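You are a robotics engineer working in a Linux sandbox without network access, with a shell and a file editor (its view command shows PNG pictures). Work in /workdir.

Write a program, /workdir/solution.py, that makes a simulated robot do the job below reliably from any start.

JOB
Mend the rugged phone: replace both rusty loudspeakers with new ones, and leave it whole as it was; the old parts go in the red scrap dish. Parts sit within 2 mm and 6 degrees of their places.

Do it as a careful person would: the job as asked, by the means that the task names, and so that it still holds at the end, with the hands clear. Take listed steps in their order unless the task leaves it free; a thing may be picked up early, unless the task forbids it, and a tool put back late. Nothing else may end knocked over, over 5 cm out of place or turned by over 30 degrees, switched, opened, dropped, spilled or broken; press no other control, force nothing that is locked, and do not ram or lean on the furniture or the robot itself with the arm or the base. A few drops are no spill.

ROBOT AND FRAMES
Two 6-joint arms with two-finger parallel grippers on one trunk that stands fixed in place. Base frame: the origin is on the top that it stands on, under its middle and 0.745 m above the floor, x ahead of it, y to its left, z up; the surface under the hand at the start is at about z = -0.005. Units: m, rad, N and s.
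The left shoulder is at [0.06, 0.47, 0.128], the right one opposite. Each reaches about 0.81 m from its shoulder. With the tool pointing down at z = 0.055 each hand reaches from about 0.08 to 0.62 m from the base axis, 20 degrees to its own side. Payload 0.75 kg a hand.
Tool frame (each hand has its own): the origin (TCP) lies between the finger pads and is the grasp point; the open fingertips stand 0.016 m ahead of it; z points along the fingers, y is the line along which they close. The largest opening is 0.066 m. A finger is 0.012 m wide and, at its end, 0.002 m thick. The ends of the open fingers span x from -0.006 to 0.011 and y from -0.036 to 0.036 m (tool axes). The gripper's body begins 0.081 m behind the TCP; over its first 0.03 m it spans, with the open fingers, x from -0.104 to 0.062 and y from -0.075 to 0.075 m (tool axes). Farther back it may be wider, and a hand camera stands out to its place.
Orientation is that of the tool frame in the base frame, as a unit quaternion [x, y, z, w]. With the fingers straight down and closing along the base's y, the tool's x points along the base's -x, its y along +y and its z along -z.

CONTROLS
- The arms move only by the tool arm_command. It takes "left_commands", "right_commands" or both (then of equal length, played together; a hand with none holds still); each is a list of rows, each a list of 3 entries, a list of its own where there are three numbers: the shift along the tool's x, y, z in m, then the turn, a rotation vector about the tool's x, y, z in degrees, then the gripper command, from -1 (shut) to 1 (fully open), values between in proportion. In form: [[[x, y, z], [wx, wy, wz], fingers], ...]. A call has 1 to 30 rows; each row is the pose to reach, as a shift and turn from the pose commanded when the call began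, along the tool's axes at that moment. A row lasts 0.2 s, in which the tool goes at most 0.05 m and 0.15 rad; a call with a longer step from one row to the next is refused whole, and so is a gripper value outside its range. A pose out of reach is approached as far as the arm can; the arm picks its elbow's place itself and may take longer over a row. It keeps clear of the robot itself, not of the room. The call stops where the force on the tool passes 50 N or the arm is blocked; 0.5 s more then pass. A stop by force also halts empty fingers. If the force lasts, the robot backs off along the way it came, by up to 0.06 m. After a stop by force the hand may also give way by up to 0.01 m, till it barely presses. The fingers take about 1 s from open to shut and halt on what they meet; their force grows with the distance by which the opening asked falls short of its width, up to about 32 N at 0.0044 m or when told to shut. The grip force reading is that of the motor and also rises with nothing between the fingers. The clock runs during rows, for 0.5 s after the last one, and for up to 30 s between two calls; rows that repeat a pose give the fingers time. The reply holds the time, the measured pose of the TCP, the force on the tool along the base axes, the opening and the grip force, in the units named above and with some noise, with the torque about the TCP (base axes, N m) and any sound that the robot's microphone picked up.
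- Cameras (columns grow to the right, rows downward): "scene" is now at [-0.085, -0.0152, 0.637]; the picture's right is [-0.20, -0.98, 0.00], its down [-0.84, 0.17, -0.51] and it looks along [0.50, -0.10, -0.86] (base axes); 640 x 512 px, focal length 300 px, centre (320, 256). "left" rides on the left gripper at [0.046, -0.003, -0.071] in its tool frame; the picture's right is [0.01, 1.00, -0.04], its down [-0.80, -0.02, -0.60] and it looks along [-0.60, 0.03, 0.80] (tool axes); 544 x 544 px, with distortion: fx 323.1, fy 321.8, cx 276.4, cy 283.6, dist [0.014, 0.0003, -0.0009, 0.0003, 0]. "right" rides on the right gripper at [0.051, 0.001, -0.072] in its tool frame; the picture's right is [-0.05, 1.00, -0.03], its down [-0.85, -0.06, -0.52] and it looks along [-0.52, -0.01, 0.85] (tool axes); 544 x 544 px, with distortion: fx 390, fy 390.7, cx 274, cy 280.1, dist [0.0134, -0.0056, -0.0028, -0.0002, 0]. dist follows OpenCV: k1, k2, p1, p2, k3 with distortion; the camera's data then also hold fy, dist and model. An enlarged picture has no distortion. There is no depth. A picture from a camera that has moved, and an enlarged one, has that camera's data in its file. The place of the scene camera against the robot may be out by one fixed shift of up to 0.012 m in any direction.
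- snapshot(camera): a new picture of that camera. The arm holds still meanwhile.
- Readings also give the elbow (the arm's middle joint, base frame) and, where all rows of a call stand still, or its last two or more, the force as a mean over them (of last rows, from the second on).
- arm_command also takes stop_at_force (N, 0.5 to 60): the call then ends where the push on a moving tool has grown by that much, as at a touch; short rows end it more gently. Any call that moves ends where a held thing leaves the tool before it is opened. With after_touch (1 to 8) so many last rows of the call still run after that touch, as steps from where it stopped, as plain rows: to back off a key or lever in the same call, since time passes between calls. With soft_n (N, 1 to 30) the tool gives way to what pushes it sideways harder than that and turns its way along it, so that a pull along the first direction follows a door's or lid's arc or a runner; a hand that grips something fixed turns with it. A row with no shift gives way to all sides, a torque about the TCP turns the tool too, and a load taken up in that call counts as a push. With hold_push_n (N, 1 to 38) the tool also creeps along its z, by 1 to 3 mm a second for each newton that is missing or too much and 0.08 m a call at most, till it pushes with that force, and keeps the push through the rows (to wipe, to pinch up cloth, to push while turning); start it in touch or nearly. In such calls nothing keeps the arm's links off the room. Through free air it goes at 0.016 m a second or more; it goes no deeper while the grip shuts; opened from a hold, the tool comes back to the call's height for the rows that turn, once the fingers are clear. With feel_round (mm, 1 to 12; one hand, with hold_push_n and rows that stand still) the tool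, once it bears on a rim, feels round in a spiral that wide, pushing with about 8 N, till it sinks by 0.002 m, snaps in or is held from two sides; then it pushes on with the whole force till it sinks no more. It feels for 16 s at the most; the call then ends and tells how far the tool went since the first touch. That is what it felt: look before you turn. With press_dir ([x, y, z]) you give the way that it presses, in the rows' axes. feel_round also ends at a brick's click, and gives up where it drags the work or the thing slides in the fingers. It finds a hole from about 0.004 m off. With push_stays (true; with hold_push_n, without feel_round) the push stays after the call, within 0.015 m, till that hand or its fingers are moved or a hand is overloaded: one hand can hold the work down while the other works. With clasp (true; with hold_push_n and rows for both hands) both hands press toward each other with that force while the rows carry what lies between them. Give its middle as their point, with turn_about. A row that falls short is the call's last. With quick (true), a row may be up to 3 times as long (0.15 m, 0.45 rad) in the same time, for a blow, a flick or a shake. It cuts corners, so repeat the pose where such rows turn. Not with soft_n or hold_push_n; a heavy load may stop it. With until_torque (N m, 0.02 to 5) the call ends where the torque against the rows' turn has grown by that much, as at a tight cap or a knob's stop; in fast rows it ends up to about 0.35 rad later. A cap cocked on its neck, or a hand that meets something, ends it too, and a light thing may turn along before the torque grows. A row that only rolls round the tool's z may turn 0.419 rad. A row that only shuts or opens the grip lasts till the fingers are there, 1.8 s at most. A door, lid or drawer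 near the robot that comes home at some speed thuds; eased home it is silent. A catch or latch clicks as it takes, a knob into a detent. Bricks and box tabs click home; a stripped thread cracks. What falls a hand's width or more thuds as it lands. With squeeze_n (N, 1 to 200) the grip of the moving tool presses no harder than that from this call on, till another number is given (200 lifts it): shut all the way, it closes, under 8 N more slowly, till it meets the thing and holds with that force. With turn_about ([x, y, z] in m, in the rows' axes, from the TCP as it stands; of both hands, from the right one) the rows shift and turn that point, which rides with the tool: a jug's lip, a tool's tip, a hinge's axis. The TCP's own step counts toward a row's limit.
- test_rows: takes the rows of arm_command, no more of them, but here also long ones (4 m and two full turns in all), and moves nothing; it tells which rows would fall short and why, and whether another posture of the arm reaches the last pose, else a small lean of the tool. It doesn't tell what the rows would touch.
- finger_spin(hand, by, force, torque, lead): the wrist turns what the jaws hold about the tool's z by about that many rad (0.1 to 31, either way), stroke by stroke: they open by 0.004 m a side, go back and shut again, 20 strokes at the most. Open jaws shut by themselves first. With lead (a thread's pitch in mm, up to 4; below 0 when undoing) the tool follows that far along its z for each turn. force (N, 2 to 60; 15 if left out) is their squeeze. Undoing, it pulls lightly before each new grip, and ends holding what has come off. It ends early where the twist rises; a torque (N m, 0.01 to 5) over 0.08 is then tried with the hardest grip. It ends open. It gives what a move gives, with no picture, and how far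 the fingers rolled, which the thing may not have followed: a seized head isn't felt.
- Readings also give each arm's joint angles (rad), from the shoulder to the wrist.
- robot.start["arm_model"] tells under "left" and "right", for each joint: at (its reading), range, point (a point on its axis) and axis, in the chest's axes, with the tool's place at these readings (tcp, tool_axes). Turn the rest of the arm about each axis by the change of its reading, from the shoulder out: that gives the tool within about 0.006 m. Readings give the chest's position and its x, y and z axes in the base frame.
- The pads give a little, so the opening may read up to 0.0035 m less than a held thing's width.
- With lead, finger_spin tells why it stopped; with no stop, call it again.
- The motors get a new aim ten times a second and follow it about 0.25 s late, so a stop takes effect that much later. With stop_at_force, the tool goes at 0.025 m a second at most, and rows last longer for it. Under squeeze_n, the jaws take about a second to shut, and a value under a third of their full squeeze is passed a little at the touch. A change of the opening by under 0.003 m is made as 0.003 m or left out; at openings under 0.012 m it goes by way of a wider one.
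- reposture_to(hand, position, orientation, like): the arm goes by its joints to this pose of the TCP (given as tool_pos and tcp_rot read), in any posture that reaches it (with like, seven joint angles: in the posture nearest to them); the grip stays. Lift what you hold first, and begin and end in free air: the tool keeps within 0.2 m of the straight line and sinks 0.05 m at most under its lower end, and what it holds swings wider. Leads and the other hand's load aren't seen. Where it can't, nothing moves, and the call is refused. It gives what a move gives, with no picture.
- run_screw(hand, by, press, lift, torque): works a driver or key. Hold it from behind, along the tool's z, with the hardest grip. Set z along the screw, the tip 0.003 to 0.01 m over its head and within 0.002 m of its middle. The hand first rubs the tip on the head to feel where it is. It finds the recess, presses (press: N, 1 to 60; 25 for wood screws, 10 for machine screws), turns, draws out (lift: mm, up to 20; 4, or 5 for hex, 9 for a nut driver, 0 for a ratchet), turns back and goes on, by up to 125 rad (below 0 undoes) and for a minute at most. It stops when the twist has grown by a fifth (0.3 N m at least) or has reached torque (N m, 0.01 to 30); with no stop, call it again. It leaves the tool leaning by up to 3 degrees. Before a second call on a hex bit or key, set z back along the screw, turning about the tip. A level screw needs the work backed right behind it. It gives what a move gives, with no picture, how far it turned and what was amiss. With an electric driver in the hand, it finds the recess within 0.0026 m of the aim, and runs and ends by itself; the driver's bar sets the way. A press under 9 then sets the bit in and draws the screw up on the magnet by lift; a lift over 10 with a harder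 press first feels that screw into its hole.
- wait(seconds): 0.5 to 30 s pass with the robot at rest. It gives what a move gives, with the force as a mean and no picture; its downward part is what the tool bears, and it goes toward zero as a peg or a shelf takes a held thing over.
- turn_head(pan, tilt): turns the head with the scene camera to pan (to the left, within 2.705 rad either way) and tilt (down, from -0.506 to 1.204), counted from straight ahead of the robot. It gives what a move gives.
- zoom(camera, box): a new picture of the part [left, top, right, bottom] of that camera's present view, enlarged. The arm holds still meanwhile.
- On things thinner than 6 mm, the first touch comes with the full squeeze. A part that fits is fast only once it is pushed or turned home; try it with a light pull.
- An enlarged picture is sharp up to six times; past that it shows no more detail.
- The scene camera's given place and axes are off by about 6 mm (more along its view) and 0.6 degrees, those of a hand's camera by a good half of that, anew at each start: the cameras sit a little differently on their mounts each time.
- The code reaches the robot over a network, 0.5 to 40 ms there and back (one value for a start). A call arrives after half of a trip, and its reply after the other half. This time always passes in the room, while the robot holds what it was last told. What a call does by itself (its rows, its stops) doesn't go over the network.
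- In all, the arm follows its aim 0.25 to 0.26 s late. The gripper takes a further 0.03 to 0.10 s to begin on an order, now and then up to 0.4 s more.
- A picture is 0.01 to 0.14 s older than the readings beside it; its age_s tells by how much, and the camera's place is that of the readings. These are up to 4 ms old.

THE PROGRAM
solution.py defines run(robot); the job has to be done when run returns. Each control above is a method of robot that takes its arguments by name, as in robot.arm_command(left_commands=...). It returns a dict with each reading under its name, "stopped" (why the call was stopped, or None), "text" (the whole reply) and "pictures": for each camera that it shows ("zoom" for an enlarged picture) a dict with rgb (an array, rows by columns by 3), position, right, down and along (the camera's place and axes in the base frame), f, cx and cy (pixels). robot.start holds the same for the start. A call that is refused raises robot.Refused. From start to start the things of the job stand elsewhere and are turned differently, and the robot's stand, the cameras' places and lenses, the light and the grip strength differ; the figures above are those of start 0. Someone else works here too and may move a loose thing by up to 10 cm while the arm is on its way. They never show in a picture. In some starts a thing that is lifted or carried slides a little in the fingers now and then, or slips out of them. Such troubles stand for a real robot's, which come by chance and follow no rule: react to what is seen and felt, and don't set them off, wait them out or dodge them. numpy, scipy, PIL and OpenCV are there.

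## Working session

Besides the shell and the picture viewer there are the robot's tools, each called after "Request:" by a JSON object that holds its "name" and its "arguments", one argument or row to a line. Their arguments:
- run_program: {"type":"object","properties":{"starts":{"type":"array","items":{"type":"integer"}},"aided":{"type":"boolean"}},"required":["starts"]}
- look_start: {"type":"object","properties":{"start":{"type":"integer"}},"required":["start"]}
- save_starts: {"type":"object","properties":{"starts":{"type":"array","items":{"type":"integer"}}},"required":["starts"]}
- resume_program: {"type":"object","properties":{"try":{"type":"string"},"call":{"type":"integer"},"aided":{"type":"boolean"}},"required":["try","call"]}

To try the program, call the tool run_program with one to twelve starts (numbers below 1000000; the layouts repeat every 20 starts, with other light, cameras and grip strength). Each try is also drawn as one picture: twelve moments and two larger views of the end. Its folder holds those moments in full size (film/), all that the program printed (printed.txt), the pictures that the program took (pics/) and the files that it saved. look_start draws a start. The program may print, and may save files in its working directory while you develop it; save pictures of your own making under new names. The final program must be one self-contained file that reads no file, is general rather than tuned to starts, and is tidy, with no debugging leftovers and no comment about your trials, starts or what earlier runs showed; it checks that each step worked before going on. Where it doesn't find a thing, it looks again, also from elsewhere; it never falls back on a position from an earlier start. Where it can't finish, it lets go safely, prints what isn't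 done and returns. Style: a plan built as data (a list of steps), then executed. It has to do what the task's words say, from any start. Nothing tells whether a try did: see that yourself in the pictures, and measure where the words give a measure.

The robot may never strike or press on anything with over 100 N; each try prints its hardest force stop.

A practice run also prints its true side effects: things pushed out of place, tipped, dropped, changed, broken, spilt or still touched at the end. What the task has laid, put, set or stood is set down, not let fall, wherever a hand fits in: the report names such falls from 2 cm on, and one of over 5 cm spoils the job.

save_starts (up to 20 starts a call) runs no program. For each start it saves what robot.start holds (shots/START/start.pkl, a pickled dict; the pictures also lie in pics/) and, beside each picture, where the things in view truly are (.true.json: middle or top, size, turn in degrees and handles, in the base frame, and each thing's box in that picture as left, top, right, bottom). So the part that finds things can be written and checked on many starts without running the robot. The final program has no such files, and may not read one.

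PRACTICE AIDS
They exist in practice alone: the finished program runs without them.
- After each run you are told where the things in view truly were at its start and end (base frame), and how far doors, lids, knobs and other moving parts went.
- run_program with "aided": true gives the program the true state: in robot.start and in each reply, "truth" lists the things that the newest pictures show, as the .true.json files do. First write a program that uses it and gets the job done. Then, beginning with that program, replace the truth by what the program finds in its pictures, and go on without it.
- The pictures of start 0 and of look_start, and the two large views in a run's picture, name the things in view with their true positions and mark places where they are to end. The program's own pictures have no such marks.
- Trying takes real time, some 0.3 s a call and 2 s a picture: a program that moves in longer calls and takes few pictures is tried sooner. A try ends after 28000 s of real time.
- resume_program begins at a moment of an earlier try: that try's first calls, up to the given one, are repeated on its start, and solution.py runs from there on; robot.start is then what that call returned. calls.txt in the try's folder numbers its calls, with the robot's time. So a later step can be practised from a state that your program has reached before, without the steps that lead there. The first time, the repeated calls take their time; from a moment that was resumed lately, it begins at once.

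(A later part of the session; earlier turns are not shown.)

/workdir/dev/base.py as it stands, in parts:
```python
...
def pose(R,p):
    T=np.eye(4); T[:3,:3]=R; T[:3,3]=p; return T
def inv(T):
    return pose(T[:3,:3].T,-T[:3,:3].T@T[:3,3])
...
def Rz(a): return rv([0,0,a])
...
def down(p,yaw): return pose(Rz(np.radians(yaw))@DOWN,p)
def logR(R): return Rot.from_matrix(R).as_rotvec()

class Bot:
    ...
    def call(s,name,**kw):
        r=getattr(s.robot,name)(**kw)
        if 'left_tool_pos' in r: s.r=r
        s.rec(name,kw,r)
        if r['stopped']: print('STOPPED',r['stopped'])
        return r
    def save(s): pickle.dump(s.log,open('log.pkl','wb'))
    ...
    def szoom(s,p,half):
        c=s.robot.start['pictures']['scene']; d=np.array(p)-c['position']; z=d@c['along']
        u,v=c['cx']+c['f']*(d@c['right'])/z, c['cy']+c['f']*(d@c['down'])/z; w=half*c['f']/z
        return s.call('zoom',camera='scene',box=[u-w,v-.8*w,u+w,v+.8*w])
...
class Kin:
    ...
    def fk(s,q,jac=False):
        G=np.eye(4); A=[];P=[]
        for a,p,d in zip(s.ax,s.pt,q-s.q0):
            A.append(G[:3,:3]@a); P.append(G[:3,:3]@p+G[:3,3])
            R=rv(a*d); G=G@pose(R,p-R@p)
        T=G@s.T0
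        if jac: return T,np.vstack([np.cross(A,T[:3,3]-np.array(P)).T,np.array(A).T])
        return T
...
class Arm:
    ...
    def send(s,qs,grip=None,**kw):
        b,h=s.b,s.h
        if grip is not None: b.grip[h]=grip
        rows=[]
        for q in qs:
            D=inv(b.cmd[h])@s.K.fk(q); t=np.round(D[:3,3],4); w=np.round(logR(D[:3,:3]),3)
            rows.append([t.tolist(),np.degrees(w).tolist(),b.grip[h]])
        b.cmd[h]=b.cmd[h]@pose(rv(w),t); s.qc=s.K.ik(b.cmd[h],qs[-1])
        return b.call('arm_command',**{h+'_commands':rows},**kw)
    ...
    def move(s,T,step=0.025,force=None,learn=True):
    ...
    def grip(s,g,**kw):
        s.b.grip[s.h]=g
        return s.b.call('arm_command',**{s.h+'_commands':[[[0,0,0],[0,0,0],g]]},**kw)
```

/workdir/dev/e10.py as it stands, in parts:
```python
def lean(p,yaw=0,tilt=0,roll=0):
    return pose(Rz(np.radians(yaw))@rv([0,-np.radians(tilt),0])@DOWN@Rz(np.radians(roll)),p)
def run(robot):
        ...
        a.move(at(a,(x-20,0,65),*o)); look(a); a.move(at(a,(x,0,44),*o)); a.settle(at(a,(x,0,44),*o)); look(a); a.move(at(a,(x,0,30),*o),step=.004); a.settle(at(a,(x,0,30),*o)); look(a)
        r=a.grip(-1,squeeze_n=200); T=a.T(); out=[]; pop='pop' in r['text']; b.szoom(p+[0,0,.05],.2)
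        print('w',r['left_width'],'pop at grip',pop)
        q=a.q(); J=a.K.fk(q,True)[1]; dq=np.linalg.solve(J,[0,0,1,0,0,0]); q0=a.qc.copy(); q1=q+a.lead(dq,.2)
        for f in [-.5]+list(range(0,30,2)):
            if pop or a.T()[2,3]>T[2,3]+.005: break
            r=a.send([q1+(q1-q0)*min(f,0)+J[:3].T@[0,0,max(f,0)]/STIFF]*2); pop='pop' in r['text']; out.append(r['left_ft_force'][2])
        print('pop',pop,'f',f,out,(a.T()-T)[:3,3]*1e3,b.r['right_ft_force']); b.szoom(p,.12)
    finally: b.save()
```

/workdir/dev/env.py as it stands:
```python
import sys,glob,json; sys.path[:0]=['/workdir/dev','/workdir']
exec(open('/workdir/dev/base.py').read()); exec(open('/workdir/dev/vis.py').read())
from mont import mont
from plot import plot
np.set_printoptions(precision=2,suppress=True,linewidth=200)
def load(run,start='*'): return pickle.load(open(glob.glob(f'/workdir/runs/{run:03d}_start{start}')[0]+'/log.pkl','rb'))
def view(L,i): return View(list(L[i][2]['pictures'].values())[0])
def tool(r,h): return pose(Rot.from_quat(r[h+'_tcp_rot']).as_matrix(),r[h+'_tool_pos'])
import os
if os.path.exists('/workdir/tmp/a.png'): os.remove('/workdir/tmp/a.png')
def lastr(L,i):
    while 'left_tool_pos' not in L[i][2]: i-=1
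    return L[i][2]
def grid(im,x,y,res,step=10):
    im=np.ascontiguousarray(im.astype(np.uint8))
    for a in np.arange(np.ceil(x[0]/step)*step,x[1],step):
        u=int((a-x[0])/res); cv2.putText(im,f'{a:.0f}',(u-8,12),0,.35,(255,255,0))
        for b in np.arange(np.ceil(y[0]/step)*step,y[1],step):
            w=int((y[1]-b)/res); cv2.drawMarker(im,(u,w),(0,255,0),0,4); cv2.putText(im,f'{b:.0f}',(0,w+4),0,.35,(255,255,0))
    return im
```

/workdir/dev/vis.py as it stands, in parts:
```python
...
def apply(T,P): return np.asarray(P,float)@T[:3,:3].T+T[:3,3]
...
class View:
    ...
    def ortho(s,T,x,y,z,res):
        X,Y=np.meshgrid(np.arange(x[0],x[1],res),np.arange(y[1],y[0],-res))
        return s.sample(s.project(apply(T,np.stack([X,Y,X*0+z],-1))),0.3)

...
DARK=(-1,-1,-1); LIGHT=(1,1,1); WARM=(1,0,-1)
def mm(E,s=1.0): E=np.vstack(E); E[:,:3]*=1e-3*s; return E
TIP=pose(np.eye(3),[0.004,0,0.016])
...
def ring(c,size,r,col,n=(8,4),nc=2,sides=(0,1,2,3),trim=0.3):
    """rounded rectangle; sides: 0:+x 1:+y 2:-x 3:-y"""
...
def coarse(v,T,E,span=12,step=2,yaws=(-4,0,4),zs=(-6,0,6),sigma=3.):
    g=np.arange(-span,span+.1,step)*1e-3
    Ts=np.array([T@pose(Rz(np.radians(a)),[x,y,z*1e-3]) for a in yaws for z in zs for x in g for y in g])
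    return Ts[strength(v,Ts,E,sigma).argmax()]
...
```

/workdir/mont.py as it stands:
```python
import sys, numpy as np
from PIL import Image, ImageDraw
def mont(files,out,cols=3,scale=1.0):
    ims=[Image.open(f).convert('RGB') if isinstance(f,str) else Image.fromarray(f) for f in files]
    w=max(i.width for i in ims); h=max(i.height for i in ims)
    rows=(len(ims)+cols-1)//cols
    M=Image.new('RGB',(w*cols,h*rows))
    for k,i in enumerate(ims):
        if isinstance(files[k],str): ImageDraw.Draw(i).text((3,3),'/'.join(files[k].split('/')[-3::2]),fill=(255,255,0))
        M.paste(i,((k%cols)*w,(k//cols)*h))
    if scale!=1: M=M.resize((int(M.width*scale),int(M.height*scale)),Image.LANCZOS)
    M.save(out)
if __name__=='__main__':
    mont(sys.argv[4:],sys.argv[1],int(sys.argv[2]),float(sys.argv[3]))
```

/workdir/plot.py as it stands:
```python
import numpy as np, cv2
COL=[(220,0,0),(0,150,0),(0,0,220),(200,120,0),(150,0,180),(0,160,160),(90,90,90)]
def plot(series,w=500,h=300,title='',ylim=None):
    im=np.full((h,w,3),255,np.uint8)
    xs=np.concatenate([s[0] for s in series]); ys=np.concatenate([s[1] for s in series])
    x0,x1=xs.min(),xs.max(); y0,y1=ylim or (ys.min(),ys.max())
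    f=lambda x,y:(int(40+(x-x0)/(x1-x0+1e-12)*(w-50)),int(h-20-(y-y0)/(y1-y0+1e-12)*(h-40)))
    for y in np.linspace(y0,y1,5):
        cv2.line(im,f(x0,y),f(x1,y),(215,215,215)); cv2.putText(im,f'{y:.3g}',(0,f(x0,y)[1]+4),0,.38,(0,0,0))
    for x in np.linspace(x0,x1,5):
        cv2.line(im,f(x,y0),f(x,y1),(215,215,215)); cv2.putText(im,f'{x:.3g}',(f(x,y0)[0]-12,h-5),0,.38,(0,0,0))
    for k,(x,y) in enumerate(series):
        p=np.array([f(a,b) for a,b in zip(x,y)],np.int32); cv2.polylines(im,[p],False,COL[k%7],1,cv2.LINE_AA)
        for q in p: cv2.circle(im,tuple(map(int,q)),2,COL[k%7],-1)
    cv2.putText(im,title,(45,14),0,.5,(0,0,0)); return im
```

View /workdir/tmp/a.png

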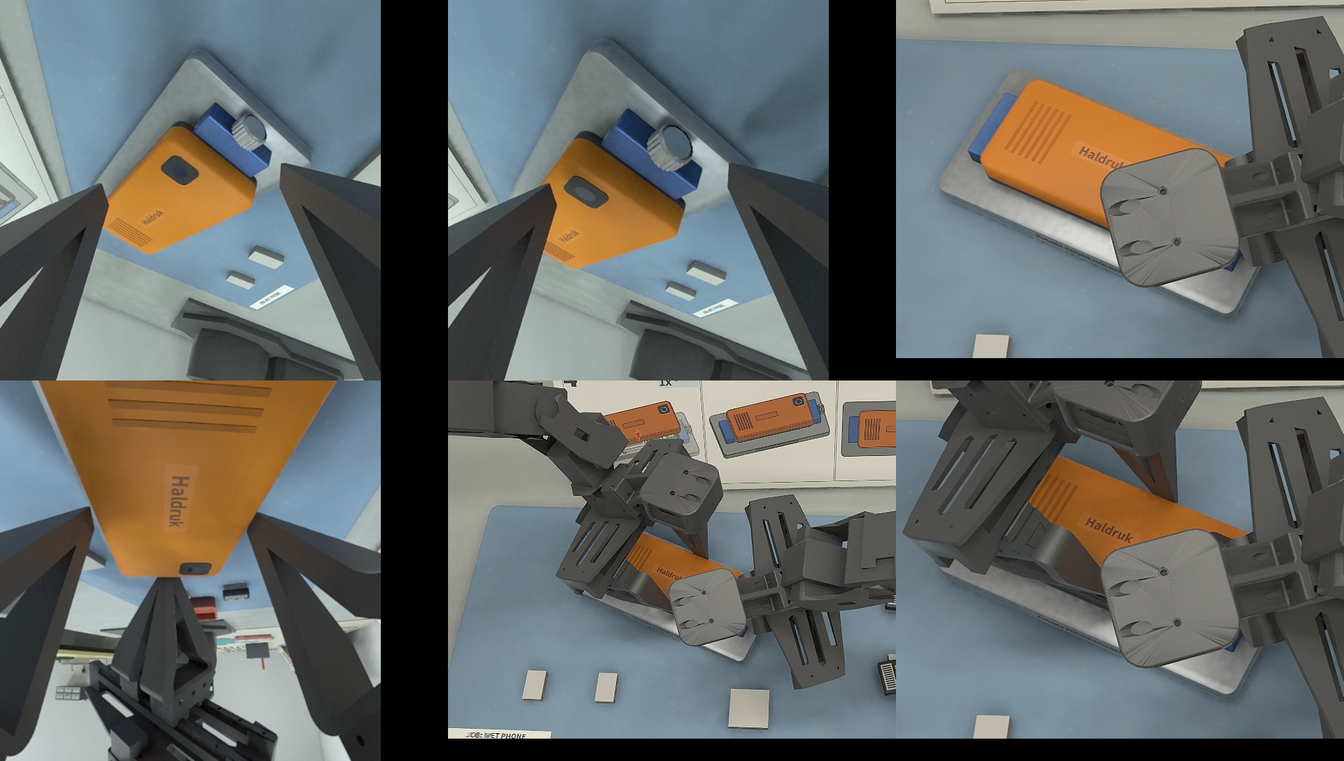

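```bash
cd /workdir && python3 - <<'EOF'
src=open('dev/e10.py').read()
src=src.replace("    finally: b.save()\n",'''        R.move(at(R,(75,0,45),180,30,-45)); R.move(at(R,(140,0,100),180,30,-45)); R.grip(1); R.move(down([0.22,-.3,0.15],45))
        a.move(at(a,(x,0,50),*o),step=.005); a.move(at(a,(x,0,80),*o))
        T=a.T(); T[:2,3]=[.36,.30]; a.move(T); z0=at(a,(0,0,5.2),*o)[2,3]; T[2,3]=z0+.012; a.move(T); out=[]
        for k in range(16):
            T[2,3]-=.0015; a.move(T,learn=False); out.append((round((T[2,3]-z0)*1e3,1),round((a.T()[2,3]-z0)*1e3,1),b.r['left_ft_force'][2]))
        print(*[f'{x} {y} {z}|' for x,y,z in out]); a.move(a.T()); a.grip(1); T[2,3]+=.08; a.move(T)
        for pp,hw in ((p,.09),(apply(L.W,[-.03,0,.03]),.055),(apply(L.W,[.03,0,.03]),.055)): b.szoom(pp,hw)
        def snap(a,T): a.move(T@inv(TIP)); b.call('snapshot',camera=a.h)
        for pp,*oo in [((0,0,90),0),((-47,0,70),0),((-47,0,42),0),((21,0,42),0),((21,0,70),0),((0,20,70),90),((-30,10,50),90),((0,-20,70),-90),((30,-10,50),-90)]:
            snap(a,a.W@lean(np.array(pp)*1e-3,*oo))
        a.move(down([0.22,.3,0.18],-45))
        for t in tr:
            if t['name']=='new loudspeaker': W=pose(np.eye(3),t['centre'])
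        b.szoom(W[:3,3],.06)
        for z,yaw in ((60,90),(22,90),(22,0),(22,180)): snap(R,W@lean([0,0,z*1e-3],yaw))
        for t in tr:
            if t['name']=='red scrap dish' and 'centre' in t: W=pose(np.eye(3),t['centre'])
        for z,yaw in ((80,180),(80,90),(40,90),(80,0)): snap(R,W@lean([0,0,z*1e-3],yaw))
    finally: b.save()
''')
open('dev/e11.py','w').write(src)
EOF
cat dev/base.py dev/vis.py dev/e11.py > solution.py; python3 lint.py solution.py | head -5
```

```text
(no output)
```

Request:
{"name": "run_program", "arguments": {
  "starts": [3,20],
  "aided": true
}}

```text
start 3: the program crashed; ended at 66 s after 79 calls; force stops 0; side effects: mend cover is still touched; mend base is still touched; picture: runs/022_start3/film.png
truly, at the start (base frame, m): clamped rugged phone middle [0.259, 0.112, 0.018], turned -71.0 degrees; new loudspeaker middle [0.288, -0.026, 0.013], turned -81.0 degrees; new loudspeaker middle [0.221, -0.043, 0.013], turned -72.0 degrees; phone back cover middle [0.259, 0.112, 0.032], turned -71.0 degrees; red scrap dish top [0.269, -0.135, 0.007], turned -124.0 degrees; red scrap dish middle [0.269, -0.135, 0.011], turned -124.0 degrees; phone job board middle [0.228, 0.093, 0.003], turned -76.0 degrees; rugged phone leaflet middle [0.492, 0.094, 0.121], turned -82.0 degrees
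truly, at the end (base frame, m): clamped rugged phone middle [0.26, 0.113, 0.018], turned -70.0 degrees; new loudspeaker middle [0.288, -0.026, 0.013], turned -81.0 degrees; new loudspeaker middle [0.22, -0.043, 0.013], turned -72.0 degrees; phone back cover middle [0.26, 0.113, 0.032], turned -70.0 degrees; red scrap dish top [0.269, -0.135, 0.007], turned -125.0 degrees; phone job board middle [0.228, 0.093, 0.003], turned -76.0 degrees; red scrap dish middle [0.269, -0.135, 0.011], turned -125.0 degrees; rugged phone leaflet middle [0.492, 0.094, 0.121], turned -82.0 degrees
truly, parts that move: teal mailer left inner wall turns from 90 (shut) to 0 (open) degrees: 0 at the start, 0 to 0 on the way, 0 at the end
right [76.8  0.9 69.7] [ 1.   0.5  1.4  0.5  0.9 -1.9]
right [74.2  1.1 31.1] [ 1.   0.6  1.4  0.5  0.9 -1.9]
press [277.3  45.5  40.8] [0.6, 2.8, 16.5]
press [277.2  45.4  41.1] [3.6, 8.4, 24.3]
press [277.1  45.3  41.1] [3.4, 9.2, 31.0]
left [-7.  -0.8 57.8] [ 1.   0.   2.2  0.2  0.5 -0.4]
left [16.  -0.5 44.3] [ 1.   0.1  2.2  0.4  0.4 -0.4]
left [15.2 -1.4 30.5] [ 1.   0.1  2.2  0.4  0.3 -0.4]
w 0.0536 pop at grip True
pop True f -0.5 [] [0. 0. 0.] [4.5, 7.5, 34.9]
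Traceback (most recent call last):
  File "solution.py", line 304, in run
    R.move(at(R,(75,0,45),180,30,-45)); R.move(at(R,(140,0,100),180,30,-45)); R.grip(1); R.move(down([0.22,-.3,0.15],45))
    ~~~~~~^^^^^^^^^^^^^^^^^^^^^^^^^^^^
  File "solution.py", line 119, in move
    for k in range(0,len(qs),30): s.send(qs[k:k+30])
                                  ~~~~~~^^^^^^^^^^^^
  File "solution.py", line 106, in send
    return b.call('arm_command',**{h+'_commands':rows},**kw)
           ~~~~~~^^^^^^^^^^^^^^^^^^^^^^^^^^^^^^^^^^^^^^^^^^^
  File "solution.py", line 25, in call
    r=getattr(s.robot,name)(**kw)
Refused: row 1 steps farther than a row can; nothing moved

start 20: the program crashed; ended at 40 s after 45 calls; force stops 0; side effects: mend base is still touched; mend cover is still touched; picture: runs/022_start20/film.png
truly, at the start (base frame, m): clamped rugged phone middle [0.229, 0.09, 0.017], turned -114.0 degrees; new loudspeaker middle [0.225, -0.119, 0.011], turned -96.0 degrees; new loudspeaker middle [0.142, -0.109, 0.011], turned -79.0 degrees; phone back cover middle [0.229, 0.09, 0.032], turned -114.0 degrees; red scrap dish top [0.138, -0.189, 0.004], turned -99.0 degrees; rugged phone leaflet middle [0.449, 0.006, 0.125], turned -88.0 degrees; phone job board middle [0.198, 0.017, 0.001], turned -91.0 degrees; red scrap dish middle [0.138, -0.189, 0.008], turned -99.0 degrees
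truly, at the end (base frame, m): clamped rugged phone middle [0.229, 0.089, 0.017], turned -114.0 degrees; new loudspeaker middle [0.225, -0.119, 0.011], turned -96.0 degrees; new loudspeaker middle [0.142, -0.11, 0.011], turned -79.0 degrees; phone back cover middle [0.229, 0.088, 0.034], turned -114.0 degrees; red scrap dish top [0.138, -0.19, 0.004], turned -99.0 degrees; phone job board middle [0.198, 0.016, 0.001], turned -91.0 degrees; red scrap dish middle [0.138, -0.19, 0.008], turned -99.0 degrees; rugged phone leaflet middle [0.449, 0.006, 0.125], turned -88.0 degrees
right [79.1 14.3 63.2] [ 1.3  0.3  1.8 -0.2  0.6 -0.5]
right [70.5 -0.2 32.8] [ 1.4  0.4  1.8 -0.3  0.4 -0.3]
press [186.3  28.5  45.5] [0.0, -0.2, 11.2]
press [185.4  28.7  45.2] [1.2, 5.4, 17.5]
press [184.9  28.4  45. ] [0.9, 8.7, 26.0]
left [-0.9  1.  66.2] [ 0.9  0.1  2.   0.6  0.8 -1.5]
left [15.  -1.  43.8] [ 0.9  0.2  2.   0.7  0.8 -1.5]
left [14.5 -0.4 29.5] [ 0.9  0.2  2.   0.7  0.8 -1.5]
w 0.0573 pop at grip False
pop True f 2 [-6.2, -1.9] [ 0.1 -0.5  2.1] [0.3, 3.8, 30.5]
Traceback (most recent call last):
  File "solution.py", line 304, in run
    R.move(at(R,(75,0,45),180,30,-45)); R.move(at(R,(140,0,100),180,30,-45)); R.grip(1); R.move(down([0.22,-.3,0.15],45))
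    ~~~~~~^^^^^^^^^^^^^^^^^^^^^^^^^^^^
  File "solution.py", line 119, in move
    for k in range(0,len(qs),30): s.send(qs[k:k+30])
                                  ~~~~~~^^^^^^^^^^^^
  File "solution.py", line 106, in send
    return b.call('arm_command',**{h+'_commands':rows},**kw)
           ~~~~~~^^^^^^^^^^^^^^^^^^^^^^^^^^^^^^^^^^^^^^^^^^^
  File "solution.py", line 25, in call
    r=getattr(s.robot,name)(**kw)
Refused: row 1 steps farther than a row can; nothing moved
```

```bash
cd /workdir && python3 - <<'EOF'
s=open('dev/base.py').read()
s=s.replace("""        rows=[]
        for q in qs:
""","""        rows=[]; D=inv(b.cmd[h])@s.K.fk(qs[0]); n=int(max(np.linalg.norm(D[:3,3])/.04,np.linalg.norm(logR(D[:3,:3]))/.13))
        for q in [s.qc+(qs[0]-s.qc)*(i+1)/(n+1) for i in range(n)]+list(qs):
""").replace("range(0,len(qs),30): s.send(qs[k:k+30])","range(0,len(qs),26): s.send(qs[k:k+26])")
open('dev/base.py','w').write(s)
EOF
cat dev/base.py dev/vis.py dev/e11.py > solution.py
```

```text
(no output)
```

Request:
{"name": "run_program", "arguments": {
  "starts": [3,20],
  "aided": true
}}

```text
start 3: the program ran to its end; ended at 142 s after 131 calls; force stops 0; side effects: none; picture: runs/023_start3/film.png
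truly, at the start (base frame, m): clamped rugged phone middle [0.259, 0.112, 0.018], turned -71.0 degrees; new loudspeaker middle [0.288, -0.026, 0.013], turned -81.0 degrees; new loudspeaker middle [0.221, -0.043, 0.013], turned -72.0 degrees; phone back cover middle [0.259, 0.112, 0.032], turned -71.0 degrees; red scrap dish top [0.269, -0.135, 0.007], turned -124.0 degrees; red scrap dish middle [0.269, -0.135, 0.011], turned -124.0 degrees; phone job board middle [0.228, 0.093, 0.003], turned -76.0 degrees; rugged phone leaflet middle [0.492, 0.094, 0.121], turned -82.0 degrees
truly, at the end (base frame, m): clamped rugged phone middle [0.261, 0.117, 0.018], turned -68.0 degrees; rugged phone battery middle [0.256, 0.128, 0.03], turned -69.0 degrees; new loudspeaker middle [0.288, -0.025, 0.013], turned -81.0 degrees; new loudspeaker middle [0.221, -0.042, 0.013], turned -72.0 degrees; phone back cover middle [0.358, 0.299, 0.003], turned -69.0 degrees; rusty loudspeaker middle [0.245, 0.158, 0.03], turned -69.0 degrees; rusty loudspeaker middle [0.268, 0.098, 0.03], turned 111.0 degrees; red scrap dish top [0.269, -0.134, 0.007], turned -124.0 degrees; red scrap dish middle [0.269, -0.134, 0.011], turned -124.0 degrees; phone job board middle [0.228, 0.094, 0.003], turned -76.0 degrees; rugged phone leaflet middle [0.506, 0.092, 0.121], turned -85.0 degrees
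truly, parts that move: teal mailer left inner wall turns from 90 (shut) to 0 (open) degrees: 0 at the start, 0 to 0 on the way, 0 at the end
right [77.1  0.5 69.6] [ 1.   0.5  1.4  0.5  0.9 -1.9]
right [74.4  1.2 30.5] [ 1.   0.6  1.4  0.5  0.9 -1.9]
press [279.6  45.5  43.8] [-2.3, -9.5, 29.3]
press [279.5  45.6  43.8] [-0.5, -6.8, 35.5]
press [279.4  45.6  43.7] [0.3, -3.8, 41.5]
left [-3.2 -2.8 58. ] [ 1.   0.   2.2  0.2  0.5 -0.4]
left [15.7  0.1 43.7] [ 1.   0.1  2.2  0.3  0.4 -0.3]
left [15.4 -1.7 29.6] [ 1.   0.1  2.2  0.4  0.3 -0.4]
w 0.0536 pop at grip True
pop True f -0.5 [] [0. 0. 0.] [0.1, -4.7, 43.2]
10.5 12.8 -1.6| 9.0 10.5 1.9| 7.5 8.2 3.2| 6.0 9.3 -2.3| 4.5 5.8 3.0| 3.0 5.7 2.5| 1.5 2.8 4.0| -0.0 -0.1 1.2| -1.5 1.0 -2.7| -3.0 -1.6 2.2| -4.5 -2.7 4.9| -6.0 -3.2 7.0| -7.5 -3.9 6.0| -9.0 -5.6 5.9| -10.5 -6.5 8.1| -12.0 -6.6 10.1|

start 20: the program crashed; ended at 97 s after 99 calls; force stops 0; side effects: none; picture: runs/023_start20/film.png
truly, at the start (base frame, m): clamped rugged phone middle [0.229, 0.09, 0.017], turned -114.0 degrees; new loudspeaker middle [0.225, -0.119, 0.011], turned -96.0 degrees; new loudspeaker middle [0.142, -0.109, 0.011], turned -79.0 degrees; phone back cover middle [0.229, 0.09, 0.032], turned -114.0 degrees; red scrap dish top [0.138, -0.189, 0.004], turned -99.0 degrees; rugged phone leaflet middle [0.449, 0.006, 0.125], turned -88.0 degrees; phone job board middle [0.198, 0.017, 0.001], turned -91.0 degrees; red scrap dish middle [0.138, -0.189, 0.008], turned -99.0 degrees
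truly, at the end (base frame, m): clamped rugged phone middle [0.229, 0.086, 0.017], turned -114.0 degrees; rugged phone battery middle [0.234, 0.098, 0.029], turned -114.0 degrees; new loudspeaker middle [0.225, -0.12, 0.011], turned -96.0 degrees; new loudspeaker middle [0.142, -0.11, 0.011], turned -79.0 degrees; phone back cover middle [0.367, 0.305, 0.004], turned -114.0 degrees; rusty loudspeaker middle [0.248, 0.129, 0.03], turned -114.0 degrees; rusty loudspeaker middle [0.22, 0.067, 0.03], turned 66.0 degrees; red scrap dish top [0.138, -0.19, 0.004], turned -99.0 degrees; phone job board middle [0.198, 0.016, 0.001], turned -91.0 degrees; red scrap dish middle [0.138, -0.19, 0.008], turned -99.0 degrees; rugged phone leaflet middle [0.449, 0.006, 0.125], turned -88.0 degrees; lead box middle [0.068, -0.657, 0.034], turned -37.0 degrees
right [79.2 13.4 62.7] [ 1.3  0.3  1.8 -0.2  0.6 -0.5]
right [71.2 -0.2 32.4] [ 1.4  0.4  1.8 -0.3  0.4 -0.4]
press [186.4  29.   45.4] [-1.1, -1.3, 14.4]
press [185.9  29.1  45.3] [0.6, 2.1, 18.2]
press [185.3  28.6  45.1] [0.6, 6.3, 25.5]
left [-3.  -1.8 66.5] [ 0.9  0.1  2.   0.6  0.8 -1.5]
left [14.2 -1.3 43.3] [ 0.9  0.2  2.   0.7  0.8 -1.5]
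left [14.9 -0.5 29.5] [ 0.9  0.2  2.   0.7  0.8 -1.5]
w 0.0573 pop at grip False
pop True f 4 [-2.2, -3.3, -3.6] [ 0.  -0.2  2.2] [-1.1, 2.9, 33.3]
10.5 9.4 1.8| 9.0 9.2 -2.1| 7.5 6.2 0.9| 6.0 5.9 -2.6| 4.5 5.9 -0.4| 3.0 2.3 3.3| 1.5 2.1 -0.1| -0.0 2.2 3.6| -1.5 1.3 13.6| -3.0 0.7 13.6| -4.5 0.3 16.1| -6.0 0.3 19.4| -7.5 0.2 22.3| -9.0 0.2 24.5| -10.5 0.2 27.5| -12.0 0.2 28.0|
Traceback (most recent call last):
  File "solution.py", line 314, in run
    a.move(down([0.22,.3,0.18],-45))
    ~~~~~~^^^^^^^^^^^^^^^^^^^^^^^^^^
  File "solution.py", line 119, in move
    for k in range(0,len(qs),26): s.send(qs[k:k+26])
                                  ~~~~~~^^^^^^^^^^^^
  File "solution.py", line 106, in send
    return b.call('arm_command',**{h+'_commands':rows},**kw)
           ~~~~~~^^^^^^^^^^^^^^^^^^^^^^^^^^^^^^^^^^^^^^^^^^^
  File "solution.py", line 25, in call
    r=getattr(s.robot,name)(**kw)
Refused: the rows must be a list of 1 to 30 entries
```

```bash
cd /workdir
python3 - <<'EOF'
exec(open('dev/env.py').read())
L=load(23,3); idx=[i for i,l in enumerate(L) if l[2]['pictures']]; print(idx)
ims=[view(L,i).rgb for i in idx[-18:]]
mont(ims,'tmp/a.png',6,.4)
L=load(23,20); idx=[i for i,l in enumerate(L) if l[2]['pictures']]; print(idx)
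EOF
```

```text
[0, 4, 6, 19, 45, 47, 52, 60, 62, 63, 91, 92, 93, 95, 97, 99, 101, 103, 105, 107, 110, 112, 114, 116, 118, 120, 123, 125, 127, 129, 131]
[0, 4, 6, 13, 26, 28, 39, 43, 45, 49, 77, 78, 79, 81, 83, 85, 87, 89, 91, 93, 96, 98]
```

View /workdir/tmp/a.png

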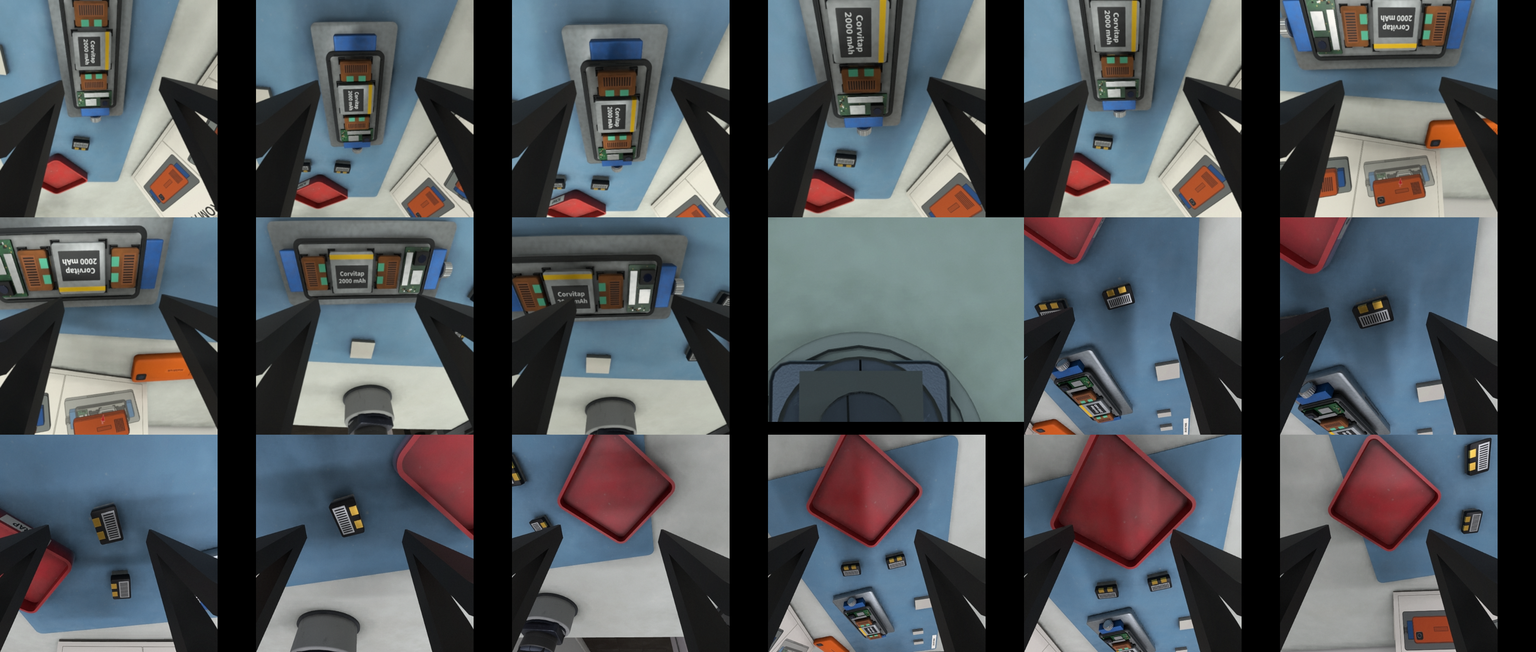

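```bash
cd /workdir && cat > tmp/t.py <<'EOF'
exec(open('dev/env.py').read())
L=load(18,20); v=view(L,-2); s=1.0078
W=pose(Rz(np.radians(-114)),[.229,.09,.001]); T=inv(v.T)@W
E=mm([ring((0,0,24.8),(128,58),7,DARK,(24,10),3)],s); T=coarse(v,T,E,span=16,step=.5,yaws=(-1,-.5,0,.5,1),zs=(0,),sigma=1.5)
S=np.diag([s*1e-3]*3+[1]); x=(-92,92); y=(-46,46); r=.15
ims=[grid(255*(v.ortho(T@S,x,y,z,r)/255)**.7,x,y,r) for z in (24.8,32.8)]
mont(ims,'tmp/a.png',1,1); pickle.dump(T,open('tmp/T20.pkl','wb'))
EOF
python3 tmp/t.py
```

```text
(no output)
```

View /workdir/tmp/a.png

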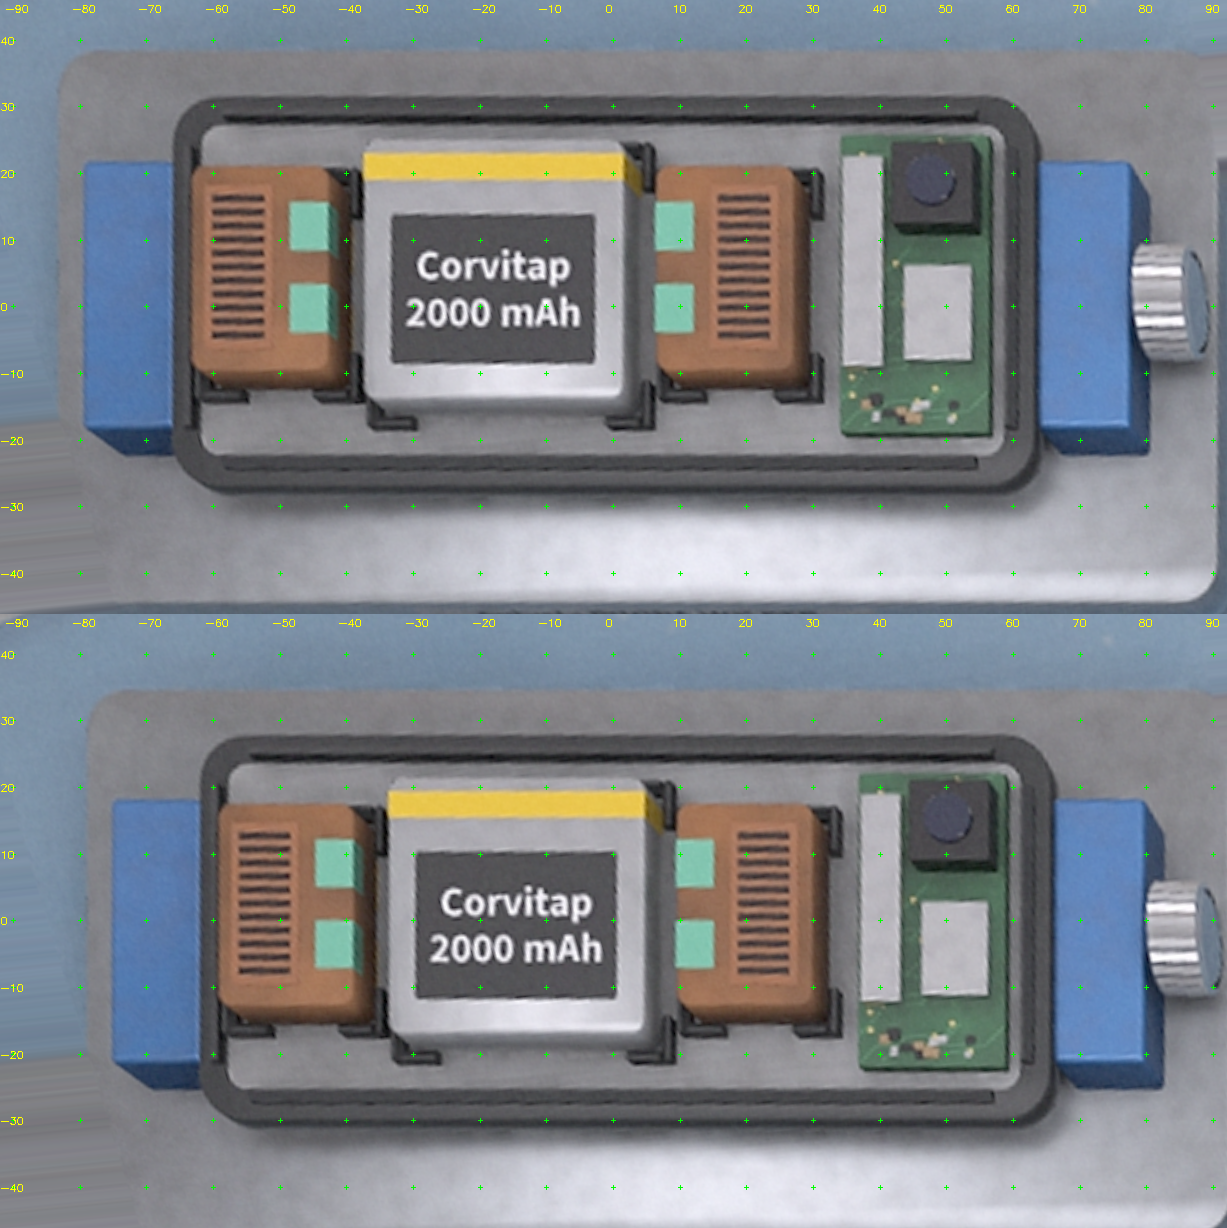

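```bash
cd /workdir && cat > tmp/t.py <<'EOF'
exec(open('dev/env.py').read())
ims=[]
for k in range(20):
    st=pickle.load(open(f'shots/{k}/start.pkl','rb')); v=View(st['pictures']['scene'])
    T=inv(v.T)@pose(Rz(-np.pi/2),[0,0,0]); r=.0025
    im=np.ascontiguousarray(v.ortho(T,(-.45,.35),(-.02,.55),0,r).astype(np.uint8))
    px=lambda x,y:(int((-y+.45)/r),int((.55-x)/r))
    for y in (.47,-.47): cv2.circle(im,px(.06,y),int(.575/r),(255,255,0),1)
    cv2.circle(im,px(0,0),int(.16/r),(255,0,255),1); cv2.putText(im,str(k),(3,18),0,.6,(255,255,0),2); ims.append(im)
mont(ims,'tmp/a.png',5,1)
for s in (3,20):
    L=load(23,s); k=[i for i,l in enumerate(L) if 'pop' in l[2]['text']][0]
    for i in range(k,k+10):
        if 'left_tool_pos' in L[i][2]: print(i,list(L[i][1])[0],np.array(L[i][2]['left_tool_pos'])*1e3,L[i][2]['left_ft_force'],np.array(L[i][2]['right_tool_pos'])*1e3)
EOF
python3 tmp/t.py
```

```text
61 left_commands [267.3 111.   51.8] [2.2, -2.1, 0.3] [279.3  45.9  44. ]
64 right_commands [267.3 111.   52. ] [2.6, -2.6, 0.2] [276.6  39.7  42.3]
65 right_commands [267.3 111.   52. ] [1.3, -3.6, 0.0] [289.6 -16.5  91.7]
66 right_commands [267.3 111.   52. ] [2.2, -1.7, -0.5] [288.8 -16.9  90.9]
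67 right_commands [267.2 111.   52. ] [1.5, -2.8, 0.0] [ 217.  -300.8  144.4]
68 left_commands [268.4 112.5  69. ] [0.0, 0.5, -4.0] [ 216.9 -300.8  144.4]
69 left_commands [268.5 114.2  98. ] [-0.5, 0.4, -4.5] [ 216.9 -300.8  144.4]
70 left_commands [360.2 295.8 101.4] [-3.6, -0.3, -2.1] [ 216.9 -300.8  144.4]
48 left_commands [228.1  83.   48.2] [-0.4, 0.3, -3.6] [185.3  28.   45. ]
50 right_commands [228.1  82.   49.1] [0.0, -0.4, -2.8] [185.4  21.4  58.9]
51 right_commands [228.1  82.   49.1] [1.0, -1.7, -4.1] [156.9 -38.3 118.4]
52 right_commands [228.1  82.   49.1] [-0.6, -1.7, -2.4] [156.7 -39.1 118.1]
53 right_commands [228.1  82.   49.1] [0.3, -1.6, -2.0] [ 216.3 -295.4  154. ]
54 left_commands [230.2  83.   65.4] [0.0, -0.3, -4.5] [ 216.5 -295.5  154. ]
55 left_commands [229.3  83.   95.3] [0.0, 0.1, -4.0] [ 216.5 -295.5  154. ]
56 left_commands [357.7 297.7  95.1] [-3.6, 1.0, -0.4] [ 216.5 -295.5  154. ]
57 left_commands [361.  297.8  34.2] [0.3, 1.2, 1.8] [ 216.5 -295.5  154. ]
```

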